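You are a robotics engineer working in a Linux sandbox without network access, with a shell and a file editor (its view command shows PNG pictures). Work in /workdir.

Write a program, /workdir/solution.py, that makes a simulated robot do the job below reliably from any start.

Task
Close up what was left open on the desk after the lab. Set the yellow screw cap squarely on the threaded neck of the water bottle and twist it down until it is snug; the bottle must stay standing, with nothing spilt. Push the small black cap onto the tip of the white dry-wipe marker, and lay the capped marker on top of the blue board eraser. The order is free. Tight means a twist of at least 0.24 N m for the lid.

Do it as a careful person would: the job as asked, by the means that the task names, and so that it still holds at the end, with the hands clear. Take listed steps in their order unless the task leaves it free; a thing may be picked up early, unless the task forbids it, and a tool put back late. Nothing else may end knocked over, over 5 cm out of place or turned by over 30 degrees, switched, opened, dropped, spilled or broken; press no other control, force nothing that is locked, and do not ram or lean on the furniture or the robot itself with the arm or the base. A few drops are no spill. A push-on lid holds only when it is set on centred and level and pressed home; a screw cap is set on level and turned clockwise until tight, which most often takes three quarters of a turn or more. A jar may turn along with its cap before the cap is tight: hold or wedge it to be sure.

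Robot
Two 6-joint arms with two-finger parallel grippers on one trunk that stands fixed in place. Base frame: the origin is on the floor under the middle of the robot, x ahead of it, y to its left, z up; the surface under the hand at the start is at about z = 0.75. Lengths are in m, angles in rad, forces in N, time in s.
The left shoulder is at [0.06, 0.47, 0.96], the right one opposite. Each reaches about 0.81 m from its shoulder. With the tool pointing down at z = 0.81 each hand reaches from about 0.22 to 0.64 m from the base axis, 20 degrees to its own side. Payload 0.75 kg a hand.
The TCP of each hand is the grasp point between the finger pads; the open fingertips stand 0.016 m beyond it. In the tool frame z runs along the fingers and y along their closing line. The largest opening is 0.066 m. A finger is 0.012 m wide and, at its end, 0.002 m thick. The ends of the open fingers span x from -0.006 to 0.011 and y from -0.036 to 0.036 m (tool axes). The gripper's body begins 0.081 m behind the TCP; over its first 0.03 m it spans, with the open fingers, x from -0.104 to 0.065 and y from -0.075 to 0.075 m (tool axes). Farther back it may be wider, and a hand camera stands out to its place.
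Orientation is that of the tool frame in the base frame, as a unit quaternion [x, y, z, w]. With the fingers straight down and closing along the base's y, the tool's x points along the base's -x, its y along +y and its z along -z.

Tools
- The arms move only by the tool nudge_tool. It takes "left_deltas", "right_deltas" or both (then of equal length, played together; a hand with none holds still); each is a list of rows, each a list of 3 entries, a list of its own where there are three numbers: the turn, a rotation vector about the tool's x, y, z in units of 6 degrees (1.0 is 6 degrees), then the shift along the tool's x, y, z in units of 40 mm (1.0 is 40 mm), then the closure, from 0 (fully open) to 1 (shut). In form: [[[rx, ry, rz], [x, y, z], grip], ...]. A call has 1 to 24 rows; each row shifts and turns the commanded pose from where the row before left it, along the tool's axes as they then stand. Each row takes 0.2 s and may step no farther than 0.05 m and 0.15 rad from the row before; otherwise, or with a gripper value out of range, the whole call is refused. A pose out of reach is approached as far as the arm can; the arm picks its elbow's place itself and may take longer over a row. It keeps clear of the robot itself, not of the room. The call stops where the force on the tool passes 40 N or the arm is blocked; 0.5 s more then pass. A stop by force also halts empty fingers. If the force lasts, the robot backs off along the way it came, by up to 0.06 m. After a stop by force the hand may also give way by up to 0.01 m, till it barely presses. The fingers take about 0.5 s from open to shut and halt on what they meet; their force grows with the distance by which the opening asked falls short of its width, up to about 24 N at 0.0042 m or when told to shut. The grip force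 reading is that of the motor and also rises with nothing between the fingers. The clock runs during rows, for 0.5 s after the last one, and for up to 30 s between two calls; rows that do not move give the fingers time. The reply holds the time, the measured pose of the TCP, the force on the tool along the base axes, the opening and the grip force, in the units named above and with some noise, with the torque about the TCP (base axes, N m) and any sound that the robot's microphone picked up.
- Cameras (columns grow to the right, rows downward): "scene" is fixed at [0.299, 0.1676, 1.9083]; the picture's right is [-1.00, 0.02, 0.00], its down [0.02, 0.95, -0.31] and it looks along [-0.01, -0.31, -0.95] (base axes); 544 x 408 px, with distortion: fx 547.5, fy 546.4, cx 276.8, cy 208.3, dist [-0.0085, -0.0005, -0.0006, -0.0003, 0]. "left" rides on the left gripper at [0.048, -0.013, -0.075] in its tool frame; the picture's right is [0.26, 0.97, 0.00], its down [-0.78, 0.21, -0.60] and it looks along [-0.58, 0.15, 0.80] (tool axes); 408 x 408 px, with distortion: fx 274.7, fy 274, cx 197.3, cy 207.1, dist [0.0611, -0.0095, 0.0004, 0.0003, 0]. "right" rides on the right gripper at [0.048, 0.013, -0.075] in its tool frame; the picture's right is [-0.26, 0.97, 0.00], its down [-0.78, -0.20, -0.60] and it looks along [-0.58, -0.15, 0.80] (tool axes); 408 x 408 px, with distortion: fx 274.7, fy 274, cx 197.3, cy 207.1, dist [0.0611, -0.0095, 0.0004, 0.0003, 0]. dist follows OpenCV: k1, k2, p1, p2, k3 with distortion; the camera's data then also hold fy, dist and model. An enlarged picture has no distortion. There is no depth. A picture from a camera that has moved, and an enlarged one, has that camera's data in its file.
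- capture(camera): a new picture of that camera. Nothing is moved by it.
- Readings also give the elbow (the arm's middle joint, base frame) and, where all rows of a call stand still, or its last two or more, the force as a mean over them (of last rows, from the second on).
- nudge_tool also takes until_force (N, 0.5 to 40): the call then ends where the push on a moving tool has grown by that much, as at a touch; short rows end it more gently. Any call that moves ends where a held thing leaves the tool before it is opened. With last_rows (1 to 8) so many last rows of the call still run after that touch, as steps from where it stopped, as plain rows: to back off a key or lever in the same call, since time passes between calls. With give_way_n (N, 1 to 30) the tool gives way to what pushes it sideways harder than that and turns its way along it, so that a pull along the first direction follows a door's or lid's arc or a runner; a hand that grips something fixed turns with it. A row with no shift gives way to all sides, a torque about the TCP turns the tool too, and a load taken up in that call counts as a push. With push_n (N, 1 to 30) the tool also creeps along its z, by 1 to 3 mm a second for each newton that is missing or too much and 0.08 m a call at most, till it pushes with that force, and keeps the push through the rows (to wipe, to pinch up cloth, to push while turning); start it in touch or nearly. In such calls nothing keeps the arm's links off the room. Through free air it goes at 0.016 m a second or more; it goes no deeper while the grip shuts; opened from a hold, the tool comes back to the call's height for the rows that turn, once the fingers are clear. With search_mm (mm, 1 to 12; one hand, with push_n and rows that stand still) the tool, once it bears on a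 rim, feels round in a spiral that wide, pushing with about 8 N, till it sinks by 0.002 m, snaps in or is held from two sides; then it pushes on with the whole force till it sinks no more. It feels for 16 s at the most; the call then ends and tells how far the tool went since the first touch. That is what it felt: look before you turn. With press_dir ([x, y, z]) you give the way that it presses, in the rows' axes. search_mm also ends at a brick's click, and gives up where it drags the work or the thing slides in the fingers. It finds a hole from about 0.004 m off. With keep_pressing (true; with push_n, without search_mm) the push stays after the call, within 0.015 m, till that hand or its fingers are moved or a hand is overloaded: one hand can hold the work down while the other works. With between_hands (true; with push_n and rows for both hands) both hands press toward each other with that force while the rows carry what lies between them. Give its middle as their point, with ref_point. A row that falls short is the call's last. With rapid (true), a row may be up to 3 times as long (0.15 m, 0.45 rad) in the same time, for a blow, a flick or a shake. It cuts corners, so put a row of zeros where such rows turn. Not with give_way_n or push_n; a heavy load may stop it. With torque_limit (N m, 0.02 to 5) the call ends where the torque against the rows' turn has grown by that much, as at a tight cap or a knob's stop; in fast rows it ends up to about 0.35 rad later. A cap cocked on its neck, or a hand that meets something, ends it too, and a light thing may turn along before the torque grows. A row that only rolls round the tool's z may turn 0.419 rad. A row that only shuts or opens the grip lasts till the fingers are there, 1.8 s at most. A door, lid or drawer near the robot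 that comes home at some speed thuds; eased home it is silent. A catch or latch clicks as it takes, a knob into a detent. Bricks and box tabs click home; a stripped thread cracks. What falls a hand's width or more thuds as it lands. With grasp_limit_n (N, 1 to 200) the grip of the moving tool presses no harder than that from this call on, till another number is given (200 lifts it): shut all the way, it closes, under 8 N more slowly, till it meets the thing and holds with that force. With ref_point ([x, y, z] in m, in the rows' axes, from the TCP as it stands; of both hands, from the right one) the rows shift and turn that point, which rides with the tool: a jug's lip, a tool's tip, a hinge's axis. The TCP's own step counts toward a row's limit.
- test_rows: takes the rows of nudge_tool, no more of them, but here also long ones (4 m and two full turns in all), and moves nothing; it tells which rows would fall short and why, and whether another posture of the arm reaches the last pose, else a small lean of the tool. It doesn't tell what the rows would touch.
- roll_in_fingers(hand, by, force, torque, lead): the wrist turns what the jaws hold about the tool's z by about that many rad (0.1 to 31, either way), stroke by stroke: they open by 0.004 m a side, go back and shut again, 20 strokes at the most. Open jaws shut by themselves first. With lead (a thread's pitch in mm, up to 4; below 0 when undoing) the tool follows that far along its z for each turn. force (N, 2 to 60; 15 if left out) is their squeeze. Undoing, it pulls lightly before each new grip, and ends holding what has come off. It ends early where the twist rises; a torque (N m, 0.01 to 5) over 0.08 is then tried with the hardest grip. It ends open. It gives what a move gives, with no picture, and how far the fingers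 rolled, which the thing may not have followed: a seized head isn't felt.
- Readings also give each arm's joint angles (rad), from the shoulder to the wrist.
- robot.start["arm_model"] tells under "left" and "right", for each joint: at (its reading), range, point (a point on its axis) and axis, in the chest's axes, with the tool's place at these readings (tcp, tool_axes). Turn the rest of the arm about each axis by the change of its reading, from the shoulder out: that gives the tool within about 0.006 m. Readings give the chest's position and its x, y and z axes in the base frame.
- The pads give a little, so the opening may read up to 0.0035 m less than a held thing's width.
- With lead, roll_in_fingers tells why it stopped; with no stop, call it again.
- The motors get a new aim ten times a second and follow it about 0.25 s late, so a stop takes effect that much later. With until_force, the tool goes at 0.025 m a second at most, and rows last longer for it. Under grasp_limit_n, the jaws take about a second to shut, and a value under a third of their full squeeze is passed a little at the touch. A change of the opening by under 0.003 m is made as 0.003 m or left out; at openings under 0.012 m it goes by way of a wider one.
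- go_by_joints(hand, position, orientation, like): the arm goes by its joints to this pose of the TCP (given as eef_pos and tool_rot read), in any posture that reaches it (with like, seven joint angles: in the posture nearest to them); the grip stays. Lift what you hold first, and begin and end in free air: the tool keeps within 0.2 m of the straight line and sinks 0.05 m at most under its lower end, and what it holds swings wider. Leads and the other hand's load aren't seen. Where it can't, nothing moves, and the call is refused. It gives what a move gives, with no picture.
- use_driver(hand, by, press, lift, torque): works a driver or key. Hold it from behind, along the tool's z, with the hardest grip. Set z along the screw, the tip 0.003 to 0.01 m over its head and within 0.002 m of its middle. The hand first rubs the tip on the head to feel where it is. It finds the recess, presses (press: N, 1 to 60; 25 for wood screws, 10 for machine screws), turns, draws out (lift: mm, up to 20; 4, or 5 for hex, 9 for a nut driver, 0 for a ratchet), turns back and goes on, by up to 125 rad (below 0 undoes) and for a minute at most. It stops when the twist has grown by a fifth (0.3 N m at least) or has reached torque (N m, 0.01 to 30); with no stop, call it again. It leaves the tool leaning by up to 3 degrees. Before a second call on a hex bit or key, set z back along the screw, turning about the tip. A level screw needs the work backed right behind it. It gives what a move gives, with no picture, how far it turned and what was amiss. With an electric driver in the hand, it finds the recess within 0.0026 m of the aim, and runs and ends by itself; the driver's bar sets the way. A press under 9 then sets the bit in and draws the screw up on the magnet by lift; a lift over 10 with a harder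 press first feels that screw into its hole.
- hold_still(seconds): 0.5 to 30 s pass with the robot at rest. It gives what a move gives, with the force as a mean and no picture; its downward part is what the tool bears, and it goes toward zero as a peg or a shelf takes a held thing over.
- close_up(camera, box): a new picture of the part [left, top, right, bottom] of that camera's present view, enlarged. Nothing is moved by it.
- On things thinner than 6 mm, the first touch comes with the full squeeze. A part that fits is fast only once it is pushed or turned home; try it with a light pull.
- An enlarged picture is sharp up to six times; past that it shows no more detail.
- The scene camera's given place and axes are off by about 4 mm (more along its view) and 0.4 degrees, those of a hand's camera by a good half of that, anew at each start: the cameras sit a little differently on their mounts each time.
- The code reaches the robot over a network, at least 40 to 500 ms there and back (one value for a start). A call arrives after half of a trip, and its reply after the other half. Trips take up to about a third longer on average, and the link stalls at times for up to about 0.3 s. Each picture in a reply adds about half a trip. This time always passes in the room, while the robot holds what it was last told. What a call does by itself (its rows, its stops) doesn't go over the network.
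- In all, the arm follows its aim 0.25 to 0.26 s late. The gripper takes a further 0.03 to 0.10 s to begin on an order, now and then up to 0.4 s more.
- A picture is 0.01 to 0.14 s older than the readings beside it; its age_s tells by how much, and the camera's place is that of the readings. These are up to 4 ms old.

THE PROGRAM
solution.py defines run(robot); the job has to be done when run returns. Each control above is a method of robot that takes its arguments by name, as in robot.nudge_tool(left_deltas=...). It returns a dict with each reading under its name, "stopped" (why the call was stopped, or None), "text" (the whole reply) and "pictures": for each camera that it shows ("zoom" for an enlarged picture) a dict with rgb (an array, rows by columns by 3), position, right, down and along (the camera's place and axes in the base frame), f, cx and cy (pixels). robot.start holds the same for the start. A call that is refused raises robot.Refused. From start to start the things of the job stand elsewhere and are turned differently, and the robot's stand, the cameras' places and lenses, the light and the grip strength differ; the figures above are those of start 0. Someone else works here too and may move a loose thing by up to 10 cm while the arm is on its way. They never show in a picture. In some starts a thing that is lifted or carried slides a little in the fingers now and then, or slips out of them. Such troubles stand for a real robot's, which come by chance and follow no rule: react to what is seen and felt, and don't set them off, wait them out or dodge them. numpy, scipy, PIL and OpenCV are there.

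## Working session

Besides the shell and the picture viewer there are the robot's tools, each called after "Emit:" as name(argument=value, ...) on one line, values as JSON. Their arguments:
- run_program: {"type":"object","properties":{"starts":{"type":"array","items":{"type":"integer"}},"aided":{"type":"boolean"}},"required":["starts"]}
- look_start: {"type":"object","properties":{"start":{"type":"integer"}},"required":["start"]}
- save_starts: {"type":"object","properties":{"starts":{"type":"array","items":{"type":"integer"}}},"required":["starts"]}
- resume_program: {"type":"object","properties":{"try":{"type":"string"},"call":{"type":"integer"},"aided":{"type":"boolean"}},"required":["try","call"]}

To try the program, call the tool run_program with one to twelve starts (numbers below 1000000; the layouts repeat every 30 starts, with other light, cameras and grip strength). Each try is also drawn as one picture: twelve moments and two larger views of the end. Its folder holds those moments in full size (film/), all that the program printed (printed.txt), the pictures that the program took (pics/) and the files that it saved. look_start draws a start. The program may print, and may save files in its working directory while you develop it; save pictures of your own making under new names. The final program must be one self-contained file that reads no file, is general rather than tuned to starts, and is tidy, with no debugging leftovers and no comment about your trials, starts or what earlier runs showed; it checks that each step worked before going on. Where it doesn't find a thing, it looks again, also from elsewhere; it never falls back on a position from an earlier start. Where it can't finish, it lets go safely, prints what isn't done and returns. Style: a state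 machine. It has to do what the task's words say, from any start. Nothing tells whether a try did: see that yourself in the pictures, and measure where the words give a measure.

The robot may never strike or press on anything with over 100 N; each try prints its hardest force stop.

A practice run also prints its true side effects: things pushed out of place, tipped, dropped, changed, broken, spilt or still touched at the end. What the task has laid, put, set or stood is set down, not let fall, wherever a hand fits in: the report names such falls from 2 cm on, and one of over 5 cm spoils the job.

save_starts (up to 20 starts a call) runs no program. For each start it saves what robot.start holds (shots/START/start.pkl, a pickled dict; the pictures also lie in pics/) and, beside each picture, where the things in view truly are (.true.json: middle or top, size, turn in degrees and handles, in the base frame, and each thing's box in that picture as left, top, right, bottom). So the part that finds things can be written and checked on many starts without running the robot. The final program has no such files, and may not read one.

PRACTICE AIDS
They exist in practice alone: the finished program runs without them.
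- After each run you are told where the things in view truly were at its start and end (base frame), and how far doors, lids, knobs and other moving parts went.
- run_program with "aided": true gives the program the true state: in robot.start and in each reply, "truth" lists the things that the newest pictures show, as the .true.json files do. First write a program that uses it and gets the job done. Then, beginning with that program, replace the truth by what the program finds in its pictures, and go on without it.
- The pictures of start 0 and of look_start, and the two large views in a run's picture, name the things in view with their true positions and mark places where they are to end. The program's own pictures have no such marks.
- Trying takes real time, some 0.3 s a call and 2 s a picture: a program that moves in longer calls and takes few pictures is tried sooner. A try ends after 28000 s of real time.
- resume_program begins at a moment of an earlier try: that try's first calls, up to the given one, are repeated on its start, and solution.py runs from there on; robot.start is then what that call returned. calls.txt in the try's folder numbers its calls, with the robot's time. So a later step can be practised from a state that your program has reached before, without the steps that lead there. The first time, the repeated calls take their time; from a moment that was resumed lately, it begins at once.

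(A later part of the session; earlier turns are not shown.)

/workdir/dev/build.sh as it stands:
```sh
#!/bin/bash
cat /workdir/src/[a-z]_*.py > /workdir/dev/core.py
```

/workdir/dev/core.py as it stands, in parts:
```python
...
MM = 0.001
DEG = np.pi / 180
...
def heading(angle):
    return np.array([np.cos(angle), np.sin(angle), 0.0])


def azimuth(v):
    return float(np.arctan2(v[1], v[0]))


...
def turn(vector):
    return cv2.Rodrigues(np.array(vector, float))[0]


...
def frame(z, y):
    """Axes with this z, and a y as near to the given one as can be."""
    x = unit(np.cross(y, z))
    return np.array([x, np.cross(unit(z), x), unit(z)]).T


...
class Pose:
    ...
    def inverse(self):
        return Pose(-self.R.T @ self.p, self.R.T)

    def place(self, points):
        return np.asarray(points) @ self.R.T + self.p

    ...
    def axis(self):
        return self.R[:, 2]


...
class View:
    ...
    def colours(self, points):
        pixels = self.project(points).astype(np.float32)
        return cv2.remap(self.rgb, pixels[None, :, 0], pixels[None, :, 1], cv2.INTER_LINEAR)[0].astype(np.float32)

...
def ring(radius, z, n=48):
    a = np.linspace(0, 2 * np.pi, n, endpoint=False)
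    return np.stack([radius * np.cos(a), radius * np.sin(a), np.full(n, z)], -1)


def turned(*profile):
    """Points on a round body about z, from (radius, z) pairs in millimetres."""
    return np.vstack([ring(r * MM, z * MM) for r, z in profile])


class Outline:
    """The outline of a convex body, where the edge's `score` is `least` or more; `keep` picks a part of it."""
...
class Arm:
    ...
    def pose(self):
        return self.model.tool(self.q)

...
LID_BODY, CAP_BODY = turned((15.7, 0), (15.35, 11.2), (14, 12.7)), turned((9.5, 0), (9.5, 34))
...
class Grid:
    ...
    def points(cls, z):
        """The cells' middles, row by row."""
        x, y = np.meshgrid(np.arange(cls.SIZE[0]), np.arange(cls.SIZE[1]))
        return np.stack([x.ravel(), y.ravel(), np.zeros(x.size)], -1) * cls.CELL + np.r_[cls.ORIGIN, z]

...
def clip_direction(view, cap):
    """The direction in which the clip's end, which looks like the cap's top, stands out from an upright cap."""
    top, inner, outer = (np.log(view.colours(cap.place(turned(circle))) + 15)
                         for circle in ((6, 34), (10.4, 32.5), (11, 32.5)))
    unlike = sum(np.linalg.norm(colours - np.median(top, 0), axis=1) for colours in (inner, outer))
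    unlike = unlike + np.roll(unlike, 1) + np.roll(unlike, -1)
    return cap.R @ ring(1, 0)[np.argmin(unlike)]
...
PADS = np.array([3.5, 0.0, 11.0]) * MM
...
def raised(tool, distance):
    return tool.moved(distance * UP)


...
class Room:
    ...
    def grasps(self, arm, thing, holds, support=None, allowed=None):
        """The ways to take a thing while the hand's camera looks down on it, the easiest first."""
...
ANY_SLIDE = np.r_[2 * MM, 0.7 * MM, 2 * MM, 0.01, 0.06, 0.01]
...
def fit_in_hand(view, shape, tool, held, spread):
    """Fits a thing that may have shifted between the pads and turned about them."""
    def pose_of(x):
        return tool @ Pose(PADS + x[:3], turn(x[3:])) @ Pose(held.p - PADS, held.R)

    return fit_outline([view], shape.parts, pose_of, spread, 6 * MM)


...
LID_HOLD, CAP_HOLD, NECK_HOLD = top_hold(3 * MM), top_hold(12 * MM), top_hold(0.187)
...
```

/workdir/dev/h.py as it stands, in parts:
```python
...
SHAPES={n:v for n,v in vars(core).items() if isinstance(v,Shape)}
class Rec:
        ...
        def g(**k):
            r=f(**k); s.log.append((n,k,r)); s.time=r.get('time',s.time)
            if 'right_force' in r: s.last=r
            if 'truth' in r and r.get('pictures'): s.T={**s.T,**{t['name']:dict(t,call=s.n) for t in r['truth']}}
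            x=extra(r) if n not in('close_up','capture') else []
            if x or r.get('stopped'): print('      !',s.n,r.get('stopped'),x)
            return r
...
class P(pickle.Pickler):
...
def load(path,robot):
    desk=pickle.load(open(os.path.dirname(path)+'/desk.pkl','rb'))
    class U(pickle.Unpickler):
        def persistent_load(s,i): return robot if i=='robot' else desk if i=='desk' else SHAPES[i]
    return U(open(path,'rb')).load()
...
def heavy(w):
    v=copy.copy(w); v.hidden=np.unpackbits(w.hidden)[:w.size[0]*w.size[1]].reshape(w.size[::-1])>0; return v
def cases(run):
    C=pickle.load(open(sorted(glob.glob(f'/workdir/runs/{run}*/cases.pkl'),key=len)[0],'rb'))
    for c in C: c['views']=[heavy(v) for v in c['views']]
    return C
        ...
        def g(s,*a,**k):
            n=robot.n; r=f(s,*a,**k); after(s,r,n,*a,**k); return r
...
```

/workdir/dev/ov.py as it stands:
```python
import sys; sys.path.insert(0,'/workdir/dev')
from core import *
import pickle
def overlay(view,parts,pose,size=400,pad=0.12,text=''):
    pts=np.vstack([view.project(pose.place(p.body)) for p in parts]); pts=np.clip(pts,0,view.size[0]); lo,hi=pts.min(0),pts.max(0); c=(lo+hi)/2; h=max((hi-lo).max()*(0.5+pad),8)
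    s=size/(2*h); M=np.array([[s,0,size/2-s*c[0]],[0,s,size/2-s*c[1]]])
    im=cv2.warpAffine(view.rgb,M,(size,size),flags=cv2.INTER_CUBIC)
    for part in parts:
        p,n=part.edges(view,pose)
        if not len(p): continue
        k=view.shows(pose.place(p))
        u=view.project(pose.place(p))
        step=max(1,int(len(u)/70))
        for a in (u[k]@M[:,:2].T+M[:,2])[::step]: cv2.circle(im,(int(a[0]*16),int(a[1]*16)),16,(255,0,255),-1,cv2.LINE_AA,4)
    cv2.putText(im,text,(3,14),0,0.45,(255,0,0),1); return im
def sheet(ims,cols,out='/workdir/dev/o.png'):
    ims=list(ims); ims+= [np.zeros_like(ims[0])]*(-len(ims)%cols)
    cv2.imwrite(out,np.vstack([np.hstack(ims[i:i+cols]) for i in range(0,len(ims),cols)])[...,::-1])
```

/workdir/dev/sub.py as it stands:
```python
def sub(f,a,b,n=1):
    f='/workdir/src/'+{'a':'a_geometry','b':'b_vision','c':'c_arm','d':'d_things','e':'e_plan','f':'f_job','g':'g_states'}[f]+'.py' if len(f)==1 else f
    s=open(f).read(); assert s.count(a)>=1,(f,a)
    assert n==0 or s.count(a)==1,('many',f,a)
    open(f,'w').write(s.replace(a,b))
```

View /workdir/dev/o.png

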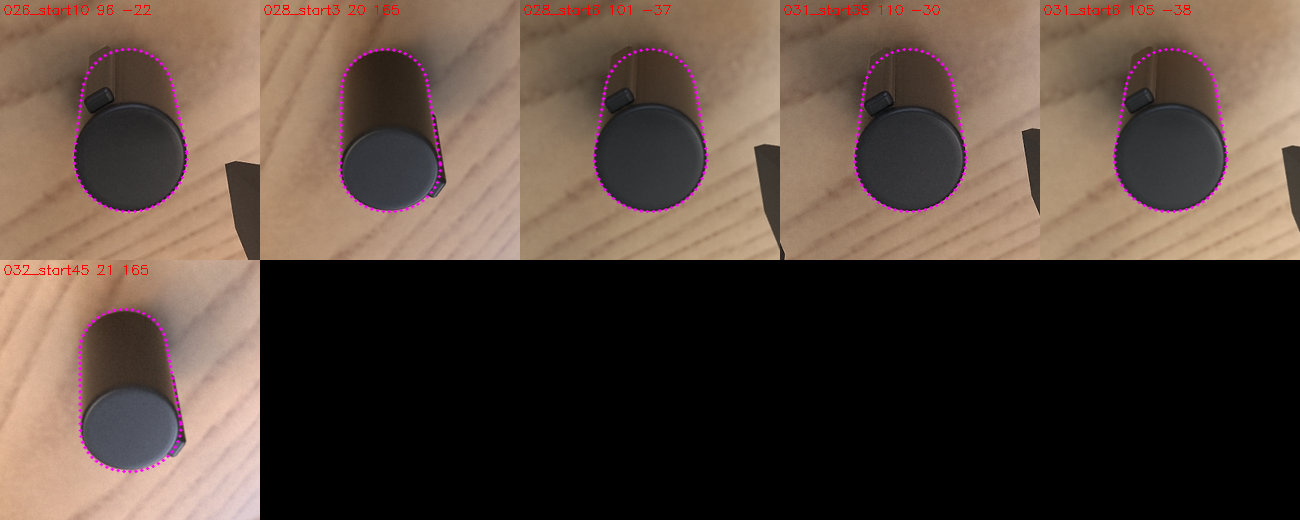

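```bash
cd /workdir/dev; cat > t_clip3.py <<'EOF'
from h import *
A=pickle.load(open('clips.pkl','rb'))
V=[heavy(a[2]) for a in A]
for circles in (((10.4,32.5),(11,32.5)),((10.6,32),(11.2,32)),((10.3,31.8),(11,31.8))):
 for wc in (0,2,4,8):
  for name,f in (('old',lambda u:-u),('geo4',lambda u:np.sqrt((np.roll(u,4)+.5)*(np.roll(u,-4)+.5))/(u+.5)),('mean4',lambda u:(np.roll(u,4)+np.roll(u,-4)+1)/(u+.5)**2)):
    bad=[]
    for (run,call,_,P,yaw),view in zip(A,V):
        top, *rings = (np.log(view.colours(P.place(turned(circle))) + 15) for circle in ((6, 34),)+circles)
        d=[c-np.median(top,0) for c in rings]
        u=sum(np.linalg.norm(x,axis=1)+wc*np.abs(x[:,0]-x[:,2]) for x in d); u=u + np.roll(u, 1) + np.roll(u, -1)
        e=(azimuth(P.R@ring(1,0)[np.argmax(f(u))])/DEG-yaw+180)%360-180
        if abs(e)>12: bad.append(f'{run[1:]}@{call}:{e:.0f}')
    print(name,circles[0],wc,len(bad),*bad[:5])
EOF
python t_clip3.py
```

```text
old (10.4, 32.5) 0 6 26_start10@96:-22 28_start3@20:165 28_start6@101:-37 31_start38@110:-30 31_start6@105:-38
geo4 (10.4, 32.5) 0 5 26_start10@96:-30 28_start6@101:-45 31_start38@110:-45 31_start6@105:-53 32_start50@104:-45
mean4 (10.4, 32.5) 0 5 26_start10@96:-22 28_start6@101:-45 31_start38@110:-45 31_start6@105:-53 32_start50@104:-38
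old (10.4, 32.5) 2 0
geo4 (10.4, 32.5) 2 0
mean4 (10.4, 32.5) 2 0
old (10.4, 32.5) 4 0
geo4 (10.4, 32.5) 4 0
mean4 (10.4, 32.5) 4 0
old (10.4, 32.5) 8 0
geo4 (10.4, 32.5) 8 0
mean4 (10.4, 32.5) 8 0
old (10.6, 32) 0 9 26_start10@93:-15 26_start10@96:-15 28_start6@101:-37 31_start38@110:-30 31_start39@103:-15
geo4 (10.6, 32) 0 11 26_start10@93:-15 26_start10@96:-15 28_start6@97:23 28_start6@101:-45 31_start38@106:23
mean4 (10.6, 32) 0 11 26_start10@93:-15 26_start10@96:-15 28_start6@97:23 28_start6@101:-45 31_start38@106:23
old (10.6, 32) 2 0
geo4 (10.6, 32) 2 0
mean4 (10.6, 32) 2 0
old (10.6, 32) 4 0
geo4 (10.6, 32) 4 0
mean4 (10.6, 32) 4 0
old (10.6, 32) 8 0
geo4 (10.6, 32) 8 0
mean4 (10.6, 32) 8 0
old (10.3, 31.8) 0 7 26_start10@96:-15 28_start6@101:-37 31_start38@110:-30 31_start39@103:-15 31_start6@105:-38
geo4 (10.3, 31.8) 0 8 26_start0@118:60 26_start10@96:-15 28_start6@101:-52 31_start38@110:-52 31_start39@103:-15
mean4 (10.3, 31.8) 0 7 26_start10@96:-15 28_start6@101:-52 31_start38@110:-52 31_start39@103:-15 31_start6@105:-53
old (10.3, 31.8) 2 0
geo4 (10.3, 31.8) 2 0
mean4 (10.3, 31.8) 2 0
old (10.3, 31.8) 4 0
geo4 (10.3, 31.8) 4 0
mean4 (10.3, 31.8) 4 0
old (10.3, 31.8) 8 0
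geo4 (10.3, 31.8) 8 0
mean4 (10.3, 31.8) 8 0
```

```bash
cd /workdir/dev; cat sub.py; cat > ed1.py <<'EOF'
from sub import sub
sub('d','''def box(x, y, low, high):''','''def beside_clip(points, eye):
    """The part of the marker cap's outline that its clip, which lies along y, never covers."""
    on_rim = np.abs(points[:, 2] - 17 * MM) > 15 * MM
    return points[:, 1] < np.where(on_rim, 8.5 * MM, 4.5 * MM)


def box(x, y, low, high):''')
sub('d','''[Outline(CAP_BODY, black_edge, 0.12)])''','''[Outline(CAP_BODY, black_edge, 0.12, beside_clip)])''')
sub('d','''def clip_direction(view, cap):
    """The direction in which the clip's end, which looks like the cap's top, stands out from an upright cap."""
    top, inner, outer = (np.log(view.colours(cap.place(turned(circle))) + 15)
                         for circle in ((6, 34), (10.4, 32.5), (11, 32.5)))
    unlike = sum(np.linalg.norm(colours - np.median(top, 0), axis=1) for colours in (inner, outer))
    unlike = unlike + np.roll(unlike, 1) + np.roll(unlike, -1)
    return cap.R @ ring(1, 0)[np.argmin(unlike)]''','''def by_clip(view, cap):
    """An upright cap's pose with y toward the clip, whose end stands out and looks like the cap's top."""
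    top, *around = (np.log(view.colours(cap.place(turned(circle))) + 15)
                    for circle in ((6, 34), (10.4, 32.3), (11, 32.3)))
    change = np.array(around) - np.median(top, 0)
    unlike = np.sum(np.linalg.norm(change, axis=-1) + 4 * np.abs(change[..., 0] - change[..., 2]), 0)
    unlike = unlike + np.roll(unlike, 1) + np.roll(unlike, -1)
    return Pose(cap.p, frame(cap.axis, cap.R @ ring(1, 0)[np.argmin(unlike)]))''')
sub('f','''ANY_SLIDE = np.r_[2 * MM, 0.7 * MM, 2 * MM, 0.01, 0.06, 0.01]
SLIDE_ACROSS = np.r_[3 * MM, 3 * MM, [1e-5] * 4]
SLIDE_DOWN = np.r_[0.3 * MM, 0.3 * MM, 20 * MM, [1e-5] * 3]
''','''ANY_SLIDE = np.r_[MM, 0.7 * MM, MM, 0.01, 0.06, 0.01, 4 * MM]
SLIDE_ACROSS = np.r_[3 * MM, 3 * MM, [1e-5] * 5]
SLIDE_DOWN = np.r_[0.3 * MM, 0.3 * MM, [1e-5] * 4, 20 * MM]
''')
sub('f','''- spot * axis, frame(axis, [0, 1, 0]))''','''- spot * axis, frame(axis, held.R[:, 1]))''')
sub('f','''    """Fits a thing that may have shifted between the pads and turned about them."""
    def pose_of(x):
        return tool @ Pose(PADS + x[:3], turn(x[3:])) @ Pose(held.p - PADS, held.R)
''','''    """Fits a thing that may have shifted between the pads, turned about them, and slid downward."""
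    def pose_of(x):
        return raised(tool @ Pose(PADS + x[:3], turn(x[3:6])) @ Pose(held.p - PADS, held.R), -x[6])
''')
sub('f''' ,'''self.grip_width = self.taken_from = self.clip = None''','''self.grip_width = self.taken_from = None''')
sub('f','''        if thing is self.cap:
            self.clip = clip_direction(view, thing.pose) if thing.upright else None
''','''        if thing is self.cap and thing.upright:
            thing.pose = by_clip(view, thing.pose)
''')
sub('g','''        return self.room.grasps(self.right, self.cap, [CAP_HOLD],
                                allowed=lambda tool: self.clip is None or abs(tool.R[:, 1] @ self.clip) < 0.55)''','''        clip = self.cap.pose.R[:, 1]
        return self.room.grasps(self.right, self.cap, [CAP_HOLD], allowed=lambda tool: abs(tool.R[:, 1] @ clip) < 0.55)''')
EOF
python ed1.py; bash build.sh
cat > t_cap.py <<'EOF'
from h import *
for shape in ('CAP','LID','MARKER'):
 for d in sorted(glob.glob('/workdir/runs/03[12]_*')+glob.glob('/workdir/runs/029_*')):
    run=os.path.basename(d); C=pickle.load(open(d+'/cases.pkl','rb')); held=None; out=[]
    for c in C:
        if c['shape']!=shape: continue
        if c['kind']=='fit_resting': held=None; continue
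        v=heavy(c['views'][0]); t=c['truth'].get('marker cap')
        tool=c['tool']; g=c['guess']
        if shape=='CAP': g=Pose(g.p,frame(g.axis,heading(t['yaw']*DEG)))
        if held is None: held=first=tool.inverse()@g
        f=fit_in_hand(v,SHAPES[shape],tool,held,ANY_SLIDE); new=tool.inverse()@f.pose
        old=tool.inverse()@c['fit'].pose
        if shape!='MARKER' or np.linalg.norm(new.p-old.p)>.5*MM or np.linalg.norm(new.p-first.p)>2*MM: out.append('%.2f %s %.1f (%s %.1f)'%(f.agreed,((new.p-first.p)*1e3).round(1)[::2],np.arcsin(new.axis[0]-first.axis[0])/DEG,((old.p-first.p)*1e3).round(1)[::2],np.arcsin(old.axis[0]-first.axis[0])/DEG)); 
        held=new
    if out: print(shape,run[4:],' | '.join(out))
EOF
python t_cap.py
```

```text
def sub(f,a,b,n=1):
    f='/workdir/src/'+{'a':'a_geometry','b':'b_vision','c':'c_arm','d':'d_things','e':'e_plan','f':'f_job','g':'g_states'}[f]+'.py' if len(f)==1 else f
    s=open(f).read(); assert s.count(a)>=1,(f,a)
    assert n==0 or s.count(a)==1,('many',f,a)
    open(f,'w').write(s.replace(a,b))
CAP start0 0.97 [-0.2  0.8] 0.6 ([-0.2  0.5] 0.8) | 0.98 [-0.3  0.8] 0.8 ([-0.2  0.6] 0.9)
CAP start14 0.94 [-0.3  1. ] 0.8 ([-0.2  0.6] 1.0) | 0.96 [-0.3  3.3] 1.2 ([0.2 1.8] 2.2)
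CAP start21 0.96 [0.1 1. ] 0.1 ([0.3 0.5] 0.4) | 0.87 [0.1 1. ] -0.0 ([0.3 0.5] 0.4)
CAP start32 0.93 [-0.   0.2] 0.3 ([-0.   0.1] 0.4) | 0.83 [-0.   0.2] 0.3 ([0.  0.1] 0.5)
CAP start33 0.93 [0.1 1.7] 0.2 ([0.5 0.8] 0.8) | 0.85 [0.1 1.7] 0.3 ([0.4 0.9] 1.0)
CAP start35 0.96 [0.  0.7] 0.2 ([0.1 0.3] 0.5) | 0.90 [0.  0.7] 0.3 ([0.1 0.4] 0.5)
CAP start38 0.99 [-0.2  0.7] 0.6 ([-0.2  0.4] 0.8) | 0.90 [-0.3  0.8] 0.7 ([-0.2  0.5] 1.0)
CAP start39 1.00 [-0.3  0.4] 0.7 ([-0.3  0.3] 0.8) | 1.00 [-0.4  0.5] 0.9 ([-0.4  0.4] 1.0)
CAP start6 0.98 [0.1 0.7] -0.0 ([0.3 0.3] 0.3) | 0.89 [0.2 0.8] -0.2 ([0.3 0.3] 0.3)
CAP start67 1.00 [-0.4  0.9] 0.9 ([-0.3  0.7] 0.9) | 0.97 [-0.5  1. ] 1.1 ([-0.4  0.8] 1.1)
CAP start41 0.94 [0.2 1. ] -0.0 ([ 0.6 -0.1] -0.7) | 0.92 [0.3 0.9] -0.1 ([0.5 0.4] 0.1)
CAP start45 1.00 [-0.9  0.3] 1.6 ([-1.   0.6] 1.4) | 0.90 [-0.9  0.6] 1.7 ([-0.9  0.7] 1.5)
CAP start47 0.96 [-0.2  0.8] 0.7 ([-0.1  0.5] 1.0) | 0.90 [-0.3  0.9] 0.9 ([-0.2  0.6] 1.0)
CAP start48 0.99 [-0.3  0.5] 0.7 ([-0.2  0.4] 0.7) | 0.88 [-0.3  2.4] 1.1 ([1.8 0.9] -1.0) | 0.88 [0.6 1.5] -1.2 ([2.5 0.2] -3.2)
CAP start50 1.00 [-0.1  0.7] 0.3 ([-0.1  0.4] 0.5) | 0.99 [-0.2  0.7] 0.5 ([-0.1  0.5] 0.7)
CAP start52 0.99 [0.2 0.6] 0.1 ([0.4 0.1] 0.5) | 0.90 [0.3 0.6] 0.1 ([0.5 0.1] 0.5)
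CAP start54 1.00 [-0.7 -0.1] 1.3 ([-0.8  0.2] 1.0) | 0.89 [-0.8  0.1] 1.5 ([-0.8  0.3] 1.2)
CAP start76 0.93 [-0.5  0.4] 0.9 ([-0.5  0.4] 0.9) | 0.94 [-0.5  2.7] 1.4 ([-0.1  1.5] 2.2)
CAP start79 0.97 [-0.3  2.6] 1.2 ([0.1 1.4] 2.0) | 0.87 [-0.4  4.4] 1.6 ([2.2 1.7] 0.4) | 0.83 [0.4 5. ] -0.0 ([2.9 1.8] -0.8) | 0.84 [0.8 4.8] -1.0 ([3.1 1.8] -1.4) | 0.84 [0.9 4.5] -1.5 ([3.3 1.7] -2.0)
CAP start83 1.00 [-0.3  0.9] 0.8 ([-0.2  0.6] 0.8) | 0.91 [-0.4  0.9] 0.9 ([-0.2  0.7] 0.9)
LID start0 0.99 [-0.7 -0.8] 0.7 ([-1.  -0.2] 0.4) | 0.97 [-0.7  1. ] 0.7 ([-0.5  0.8] 0.4)
LID start14 1.00 [-0.3 -0.3] 0.5 ([-0.4 -0.1] 0.4) | 0.98 [-0.2 -0.3] 0.9 ([-0.3 -0.2] 1.0)
LID start21 0.99 [-0.1 -0.4] 0.4 ([-0.1 -0.3] 0.5) | 0.99 [-0.1 -0.4] 0.7 ([-0.1 -0.3] 0.8) | 1.00 [-0.4 -0.5] 0.6 ([-0.6 -0.2] 0.4) | 1.00 [-0.6 -0.4] 0.8 ([-0.7 -0.2] 0.6) | 1.00 [-0.3 -0.2] 0.4 ([-0.4  0. ] 0.3) | 1.00 [-0.3 -0.1] 0.4 ([-0.3 -0.1] 0.3)
LID start32 1.00 [ 0.2 -0.5] 0.2 ([ 0.2 -0.4] 0.3) | 0.97 [ 0.4 -0.8] 0.5 ([ 0.4 -0.8] 0.8)
LID start33 0.99 [-0.1 -0.3] 0.4 ([-0.2 -0.2] 0.4) | 0.99 [-0.1 -0.3] 0.8 ([-0.1 -0.3] 0.8)
LID start35 0.99 [1.3 0.9] -1.1 ([1.7 0. ] -0.5) | 0.98 [ 1.7 -0.1] -0.8 ([ 1.9 -0.5] -0.1)
LID start38 1.00 [-0.3 -0.5] 0.5 ([-0.4 -0.2] 0.4) | 0.99 [-0.3 -0.5] 0.8 ([-0.3 -0.4] 0.8)
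LID start39 1.00 [-0.3 -0.3] 0.5 ([-0.3 -0.1] 0.5) | 0.99 [-0.3 -0.3] 1.1 ([-0.3 -0.2] 1.1)
LID start6 0.99 [0.4 0.1] 0.3 ([ 0.5 -0.2] 0.4) | 0.99 [ 0.6 -0.3] 0.9 ([ 0.6 -0.5] 1.1)
LID start67 1.00 [-0.1  0.1] 0.3 ([-0.1  0.1] 0.2) | 0.99 [0.  0.1] 0.7 ([0. 0.] 0.7)
LID start41 1.00 [-0.6 -1. ] 0.8 ([-0.9 -0.4] 0.6) | 0.99 [-0.7 -0.8] 1.2 ([-0.8 -0.5] 1.1) | 1.00 [-0.8 -0.8] 1.7 ([-0.8 -0.6] 1.7)
LID start47 1.00 [-0.1 -0.2] 0.3 ([-0.1 -0.1] 0.3) | 1.00 [ 0.  -0.3] 0.9 ([ 0.  -0.3] 0.9)
LID start48 0.99 [-0.6 -0.8] 0.8 ([-0.9 -0.3] 0.6) | 0.99 [-0.7 -0.6] 1.3 ([-0.8 -0.4] 1.2)
LID start50 0.99 [-0.5 -0.6] 0.6 ([-0.7 -0.3] 0.5) | 0.99 [-0.5 -0.6] 0.9 ([-0.6 -0.4] 0.8)
LID start52 0.99 [-0.3 -0.8] 0.6 ([-0.5 -0.4] 0.6) | 0.97 [-0.3 -0.8] 1.3 ([-0.4 -0.6] 1.4)
LID start54 1.00 [-0.1 -0.3] 0.5 ([-0.1 -0.2] 0.5) | 1.00 [-0.  -0.4] 1.1 ([-0.  -0.4] 1.1)
LID start76 1.00 [-0.3  4. ] 0.1 ([0.2 2.9] -0.5)
LID start83 0.99 [-0.2 -0.2] 0.4 ([-0.2 -0.1] 0.4) | 1.00 [-0.2 -0.2] 0.7 ([-0.2 -0.2] 0.7)
MARKER start0 0.96 [0.8 2.5] -1.0 ([0.8 2.4] -1.2)
MARKER start14 0.68 [-0.5  3.1] 0.1 ([-0.2  1.8] -1.6)
MARKER start33 0.97 [-1.3  1.9] -0.7 ([-1.2  1.8] 0.2) | 0.95 [-1.7  2.3] -0.1 ([-1.6  2.2] 0.6)
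MARKER start67 0.96 [-1.7  1.4] -0.9 ([-1.7  1.4] -0.4) | 0.89 [-1.9  1.7] -0.4 ([-2.   1.8] 0.1)
MARKER start45 0.98 [-1.9 -1.9] 0.9 ([-2.  -0.8] 0.7) | 0.98 [-2.  -1.1] 0.8 ([-2.  -0.3] 0.7) | 0.95 [-1.3  1.6] -0.4 ([-1.3  1.7] 0.1) | 0.87 [-0.5  2.7] -0.1 ([-0.6  2.8] 0.2)
MARKER start48 0.96 [0.8 2.8] -0.2 ([0.8 2.7] -0.3)
MARKER start76 0.99 [-1.3 -1.1] 0.3 ([-1.4  0.1] 0.1) | 0.98 [-1.4 -0.5] 0.2 ([-1.4  0.3] 0.1)
```

```bash
cd /workdir; wc -l src/*.py; cat src/c_arm.py
```

```text
   152 src/a_geometry.py
   385 src/b_vision.py
   347 src/c_arm.py
   307 src/d_things.py
   275 src/e_plan.py
   336 src/f_job.py
   437 src/g_states.py
  2239 total
# ---------------------------------------------------------------------- arms

FULL_OPENING = 0.066
POSE_WEIGHT = np.diag([1, 1, 1, 0.07, 0.07, 0.07])
FINGERTIP = 0.016
CAMERA_SEAT = {
    "left": Pose([0.048, -0.013, -0.075], [[0.2566, -0.7762, -0.5759], [0.9665, 0.2061, 0.1529],
                                           [0.0, -0.5958, 0.8031]]),
    "right": Pose([0.048, 0.013, -0.075], [[-0.2566, -0.7762, -0.5759], [0.9665, -0.2061, -0.1529],
                                           [0.0, -0.5958, 0.8031]]),
}
FINGER = np.array([(-72, -20, 22, 5, 26), (-46, -28, 33, 5, 26), (-10, -9, 17, 2, 13), (16, -1.3, 8.8, 0, 2)]) * MM
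HAND_BOXES = np.array([(-22, 20, -75, 75, -96, -72), (20, 64, -25, 25, -90, -66), (-35, 20, -25, 25, -130, -95),
                       (-104, -40, -25, 25, -135, -98), (-24, 24, -30, 30, -200, -130)]) * MM


def finger_shape(side, opening):
    """Points on one finger in the tool frame, from its sections (z, x from, x to, y from, y to)."""
    points = []
    for z in np.r_[-72, -59, -46, -34, -22, -10, -1, 8, 16] * MM:
        x0, x1, y0, y1 = (np.interp(z, FINGER[:, 0], FINGER[:, k]) for k in range(1, 5))
        points += [[x, side * (opening / 2 + y), z] for x in np.linspace(x0, x1, 4) for y in (y0, y1)]
    return np.array(points)


@lru_cache(maxsize=None)
def hand_shape(opening_mm):
    """Points on the hand; the room that each needs beside things, and above what it works on."""
    points = [finger_shape(side, opening_mm * MM) for side in (-1, 1)]
    for limits in HAND_BOXES.reshape(-1, 3, 2):
        steps = [np.linspace(low, high, int((high - low) / 0.016) + 2) for low, high in limits]
        grid = np.stack(np.meshgrid(*steps), -1).reshape(-1, 3)
        points.append(grid[np.any(np.isclose(grid, limits[:, 0]) | np.isclose(grid, limits[:, 1]), 1)])
    points = np.vstack(points)
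    height = FINGERTIP - points[:, 2]
    return points, np.interp(height, [0, 0.08], [3 * MM, 8 * MM]), np.interp(height, [0, 0.08], [MM, 8 * MM])


class ArmModel:
    """Learns from located pictures where the tool truly is for given joint readings.

    The unknowns are the frame's shift and turn, the joints' zero errors, their sag under the
    arm's weight, and a small error of the tool frame.
    """

    SPREAD = np.r_[[0.008] * 3, [0.008] * 3, [0.015] * 3, [0.04] * 3, 0.002, 0.002, 0.02, 0.02,
                   [0.001] * 3, [0.005] * 3]
    NOISE = np.diag(np.r_[[0.35 * MM] * 3, [0.1 * DEG] * 3] ** 2)

    def __init__(self, shoulder):
        self.shoulder = shoulder
        self.x, self.covariance = np.zeros(len(self.SPREAD)), np.diag(self.SPREAD ** 2)
        self.last_q, self.last_rest = np.zeros(6), np.zeros(6)

    def smooth(self, q, x):
        tool, points, axes = chain(self.shoulder, q)
        masses = np.array([(points[1] + points[2]) / 2, (points[2] + points[3]) / 2,
                           points[3] + 0.08 * tool.axis])
        true_q = q + x[6:12]
        for joint, first, give in zip((1, 2, 3, 4), (0, 1, 2, 2), x[12:16]):
            lever = (masses[first:] - points[joint]).sum(0)
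            true_q[joint] += give * 8.0 * (lever[0] * axes[joint, 1] - lever[1] * axes[joint, 0])
        pose = chain(self.shoulder, true_q)[0] @ Pose(x[16:19], turn(x[19:22]))
        middle, frame_turn = np.array([0.4, -0.2, DESK_Z]), turn(x[3:6])
        return Pose(middle + x[:3] + frame_turn @ (pose.p - middle), frame_turn @ pose.R)

    def tool(self, q):
        rest = self.last_rest * np.exp(-np.sum((q - self.last_q) ** 2) / 0.6 ** 2)
        return self.smooth(q, self.x).moved(rest[:3], rest[3:])

    def joints(self, tool):
        """The joint readings at which the tool truly stands at this pose, or None."""
        q = joints_for(self.shoulder, tool)
        if q is None:
            return None
        for _ in range(6):
            gap = self.tool(q).gap_to(tool)
            if np.abs(gap).max() < 1e-4:
                break
            q = q + damped_step(jacobian(self.shoulder, q), gap, 0.004)
        return q

    def learn(self, q, tool, covariance):
        """Takes in a measured tool pose, unless it contradicts all that is known."""
        expected = self.smooth(q, self.x)
        slopes = np.array([expected.gap_to(self.smooth(q, self.x + 1e-4 * e)) / 1e-4
                           for e in np.eye(len(self.x))]).T
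        spread = slopes @ self.covariance @ slopes.T + self.NOISE + covariance
        surprise = expected.gap_to(tool)
        if surprise @ np.linalg.solve(spread + 60 * self.NOISE, surprise) > 40:
            return False
        gain = self.covariance @ slopes.T @ np.linalg.inv(spread)
        self.x = self.x + gain @ surprise
        self.covariance = self.covariance - gain @ slopes @ self.covariance
        rest = self.smooth(q, self.x).gap_to(tool)
        self.last_q, self.last_rest = q, 4 * self.NOISE @ np.linalg.solve(4 * self.NOISE + covariance, rest)
        return True


def damped_step(slopes, gap, damping):
    weight = np.r_[1, 1, 1, 0.2, 0.2, 0.2]
    a = slopes * weight[:, None]
    return np.linalg.solve(a.T @ a + damping ** 2 * np.eye(6), a.T @ (gap * weight))


class Arm:
    """One arm, moved in true coordinates, with its joints' friction made up for."""

    LEAD = np.array([[-2, -33, -6, -1, -6, -4], [2, 3, 2, 4, 2, 3]]) * 1e-3
    STIFFNESS = np.array([100.0, 280.0, 240.0, 15.0, 37.0, 10.0])

    def __init__(self, robot, side, desk):
        self.robot, self.side, self.desk = robot, side, desk
        start, model = robot.start, robot.start["arm_model"][side]
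        self.shoulder = np.array(start["chest position"]).round(2) + model["point"][1]
        self.signs = np.ones(6) if model["axis"][0][2] > 0 else np.array([-1, 1, 1, -1, 1, -1.0])
        self.model = ArmModel(self.shoulder)
        self.camera, self.first_view = CAMERA_SEAT[side], View(start["pictures"][side])
        self.lead = self.LEAD.copy()
        self.closure, self.seated = 0.0, False
        self.sightings, self.doubted = [], []
        self.weight, self.heard = 0.0, ""
        self.read(start)
        self.command = self.q.copy()
        self.sent = chain(self.shoulder, self.q)[0]
        self.load = np.zeros(6)

    def read(self, reply):
        self.heard += str(reply.get("heard", ""))
        degrees = np.round(np.array(reply[self.side + "_joint angles"])[[0, 1, 3, 4, 5, 6]] / DEG, 1)
        rough = degrees * DEG * self.signs
        self.measured = Pose(reply[self.side + "_eef_pos"],
                             Rotation.from_quat(reply[self.side + "_tool_rot"]).as_matrix())
        trust = np.r_[[6.0] * 3, [0.55] * 3]
        slopes = jacobian(self.shoulder, rough) * trust[:, None]
        gap = chain(self.shoulder, rough)[0].gap_to(self.measured) * trust
        self.q = rough + np.linalg.solve(slopes.T @ slopes + np.eye(6), slopes.T @ gap)
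        self.opening = reply[self.side + "_width"]
        self.twist = -np.dot(reply[self.side + "_wrist_torque"], self.measured.axis)

    @property
    def pose(self):
        return self.model.tool(self.q)

    def reset_command(self):
        self.command, self.sent, self.load = self.q.copy(), self.measured, np.zeros(6)

    def rows_to(self, commands):
        rows = []
        for q in commands:
            goal = chain(self.shoulder, q)[0]
            gap = self.sent.gap_to(goal)
            count = int(max(np.linalg.norm(gap[:3]) / 0.048, np.linalg.norm(gap[3:]) / 0.145)) + 1
            for left in range(count, 0, -1):
                following = self.sent.toward(goal, 1 / left)
                step = self.sent.inverse() @ following
                rows.append([(turn_of(step.R) / (6 * DEG)).tolist(), (step.p / 0.04).tolist(), self.closure])
                self.sent = following
            self.command = q
        return rows

    def still(self, count):
        return [[[0, 0, 0], [0, 0, 0], self.closure]] * count

    def play(self, rows, **options):
        for first in range(0, len(rows), 24):
            reply = self.robot.nudge_tool(**{self.side + "_deltas": rows[first:first + 24]}, **options)
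            self.read(reply)
            if reply["stopped"] or "out of reach" in reply["text"]:
                self.reset_command()
                raise Setback(f"the {self.side} arm was stopped: {reply['stopped'] or 'out of reach'}")

    def strain(self, q, push):
        """How far the joints give when the tool bears down with so many newtons."""
        return -jacobian(self.shoulder, q)[2] * (push - self.weight) / self.STIFFNESS

    def follow(self, path):
        """Moves through joint angles in free air, and learns the shoulder's friction on the way."""
        offset = np.clip(self.command - self.q - self.load, *self.lead)
        previous, commands = self.q, []
        for q in path:
            moves = np.abs(q - previous) > 1.5e-3
            offset = np.where(moves, np.where(q > previous, self.lead[1], self.lead[0]), offset)
            previous, self.load = np.where(moves, q, previous), self.strain(q, 0)
            commands.append(q + offset + self.load)
        last_step = path[-1][1] - (path[-2] if len(path) > 1 else self.q)[1]
        self.play(self.rows_to(commands) + self.still(1))
        if abs(last_step) > 4e-3 and not self.weight:
            way = int(last_step > 0)
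            seen = np.clip(self.command[1] - self.q[1] - self.LEAD[way, 1], -0.015, 0.015) + self.LEAD[way, 1]
            self.lead[way, 1] += 0.4 * (seen - self.lead[way, 1])

    def joints(self, tool):
        q = self.model.joints(tool)
        if q is None or np.any(q < JOINT_LOW + 0.02) or np.any(q > JOINT_HIGH - 0.02):
            raise Setback(f"the {self.side} arm cannot reach a pose")
        return q

    def move(self, goal, step=0.02):
        """Moves straight to a tool pose."""
        start = self.pose
        count = int(np.linalg.norm(start.gap_to(goal) * [1, 1, 1, 0.25, 0.25, 0.25]) / step) + 1
        self.follow([self.joints(start.toward(goal, (index + 1) / count)) for index in range(count)])

    def dip(self, depth):
        """Lowers the tool by the shoulder alone, which disturbs its place least."""
        command = self.command.copy()
        command[1] = self.q[1] - depth / jacobian(self.shoulder, self.q)[2, 1] + self.lead[1, 1] + self.load[1]
        self.play(self.rows_to([(self.command + command) / 2, command]) + self.still(1))

    def bear(self, goal, push):
        """Bears down with about so many newtons, at any height, and steers toward the rest of the goal."""
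        q = self.joints(goal.moved(UP * (self.pose.p[2] - goal.p[2])))
        load = self.strain(q, push)
        command = self.command + 0.6 * (q - self.q) + load - self.load
        command[1], command[5], self.load = self.q[1] + self.lead[1, 1] + load[1], q[5], load
        self.play(self.rows_to([(self.command + command) / 2, command]) + self.still(2))

    def relax(self):
        """Takes the strain out of the joints, so that the hand stays where it is when it lets go."""
        self.load = np.zeros(6)
        self.play(self.rows_to([self.q + self.lead.mean(0)]) + self.still(1))

    def settle(self, goal, within, weight=POSE_WEIGHT, tries=12):
        """Trims the pose until its weighted gap to the goal is within so much."""
        for attempt in range(tries):
            gap = weight @ self.pose.gap_to(goal)
            if np.linalg.norm(gap) < within * (1 + attempt / tries):
                return True
            slopes = weight @ jacobian(self.shoulder, self.q)
            offset = self.command[1] - self.q[1] - self.load[1]
            for reluctance in (0.02, 0.25):
                damping = np.diag([0.02, reluctance, 0.02, 0.01, 0.01, 0.01]) ** 2
                step = np.linalg.solve(slopes.T @ slopes + damping, slopes.T @ gap)
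                slack = self.lead[int(step[1] > 0), 1] - offset
                if abs(slack) < 0.015:
                    break
            else:
                step[1] = step[1] + slack / 0.7 if abs(step[1]) > 1.5e-3 else 0
            self.play(self.rows_to([self.command + 0.7 * step]) + self.still(1))
        return False

    def hover(self, goal, height, within, point=(0, 0, 0), tries=12):
        """Comes to rest about so far above the goal, where a dip takes this point of the tool to its place."""
        arc = jacobian(self.shoulder, self.joints(goal))[:, 1]
        arc = arc / arc[2]
        weight = POSE_WEIGHT @ lever(goal.R @ point) @ (np.eye(6) - np.outer(arc, np.eye(6)[2]))
        above = goal.moved(height * arc[:3], height * arc[3:])
        for attempt in range(tries):
            gap = self.pose.gap_to(above)
            if np.linalg.norm(weight @ gap) > 6 * MM or not -4 * MM < gap[2] < height - 1.5 * MM:
                self.move(above, 0.005)
                continue
            if np.linalg.norm(weight @ gap) < within * (1 + attempt / tries):
                return True
            slopes = np.vstack([weight, 0.07 * np.eye(6)[2]]) @ jacobian(self.shoulder, self.q) * [1, 0, 1, 1, 1, 1]
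            wanted = np.r_[weight @ gap, 0.07 * gap[2]]
            step = np.linalg.solve(slopes.T @ slopes + 0.01 ** 2 * np.eye(6), slopes.T @ wanted)
            command = self.command + 0.7 * step
            command[1] = self.q[1] + self.lead[:, 1].mean() + self.load[1]
            self.play(self.rows_to([command]) + self.still(1))
        return False

    def grip(self, opening, limit=200):
        closure = float(np.clip(1 - opening / FULL_OPENING, 0, 1))
        if closure != self.closure:
            self.closure = closure
            self.play(self.still(3), grasp_limit_n=limit)

    def picture(self, around=None, width=None):
        """A picture of this hand's camera, placed by the model; enlarged around a point if given."""
        whole = self.preview(self.pose)
        size = np.array(whole.size)
        window = np.r_[0, 0, size]
        if around is not None:
            half = np.clip(width / 2 / whole.pixel_size(around), size[0] / 12, size[0] / 2)
            middle = np.clip(whole.project(around), half, size - half)
            window = np.r_[middle - half, middle + half]
        view = View(self.robot.close_up(camera=self.side, box=[int(v) for v in window])["pictures"]["zoom"])
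        view.pose = whole.pose
        return view

    def preview(self, tool):
        """The camera's field of view at a tool pose, with the fingers in it."""
        view = copy.copy(self.first_view)
        view.pose = tool @ self.camera
        self.hide_fingers(view)
        return view

    def hide_fingers(self, view):
        tool = view.pose @ self.camera.inverse()
        for side in (-1, 1):
            view.hide(tool.place(finger_shape(side, self.opening)), int(1 + view.K[0, 0] / 200))

    def look(self, around=None, width=None):
        """Takes a picture. A whole picture also finds the hand's true pose on the desk map."""
        view = self.picture(around, width)
        if around is None and not self.seated and self.opening > FULL_OPENING - MM:
            self.seat_camera(view)
        self.hide_fingers(view)
        if around is None:
            covariance = self.desk.locate(view)
            if covariance is None or not self.take_in(self.q, view.pose, covariance):
                view.pose = self.pose @ self.camera
            if len(self.doubted) > max(1, min(len(self.sightings), 3)):
                self.relearn(self.doubted)
        return view

    def take_in(self, q, camera, covariance):
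        """Lets the model learn from a located picture; tells whether it fits what the model knew."""
        tool = camera @ self.camera.inverse()
        carry = lever(tool.p - camera.p)
        fits = self.model.learn(q, tool, carry @ covariance @ carry.T)
        if fits:
            self.sightings.append((q, camera, covariance))
        self.doubted = [] if fits else self.doubted + [(q, camera, covariance)]
        return fits

    def relearn(self, sightings):
        self.model, self.sightings, self.doubted = ArmModel(self.shoulder), [], []
        for sighting in sightings:
            self.take_in(*sighting)

    def seat_camera(self, view):
        """Finds how the camera truly sits on the hand, from the open fingertips in its picture."""
        view.pose = self.camera
        far = np.sign(-self.camera.p[1])
        parts = []
        for side, (inner, outer) in ((far, (-4.6, 13.9)), (-far, (-2.5, 14.9))):
            corners = [(-1.2, 16), (8.8, 16), (outer, 0), (inner, 0)]
            body = np.array([[x * MM, side * self.opening / 2, z * MM] for x, z in corners])
            parts.append(Outline(body, black_edge, 0.12, lambda points, eye: points[:, 2] > 2 * MM))
        fit = fit_outline([view], parts, lambda x: Pose(x[:3], turn(x[3:])),
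                          np.r_[[4 * MM] * 3, [0.1 * DEG] * 3], 7 * MM)
        if fit.holds(0.9, 0.85):
            self.camera, self.seated = fit.pose.inverse() @ self.camera, True
            self.relearn(self.sightings)
        view.pose = self.pose @ self.camera

    def bulk(self, q, tool, opening):
        """Points on the hand and forearm, with the room that each needs beside things and above the desk."""
        points, beside, above = hand_shape(round(opening / MM))
        elbow = self.shoulder + rot_z(q[0]) @ rot_y(q[1]) @ UPPER_ARM
        forearm = np.linspace(tool.p - HAND * tool.axis, elbow, 10)
        return np.vstack([tool.place(points), forearm]), np.r_[beside, [0.05] * 10], np.r_[above, [0.05] * 10]
```

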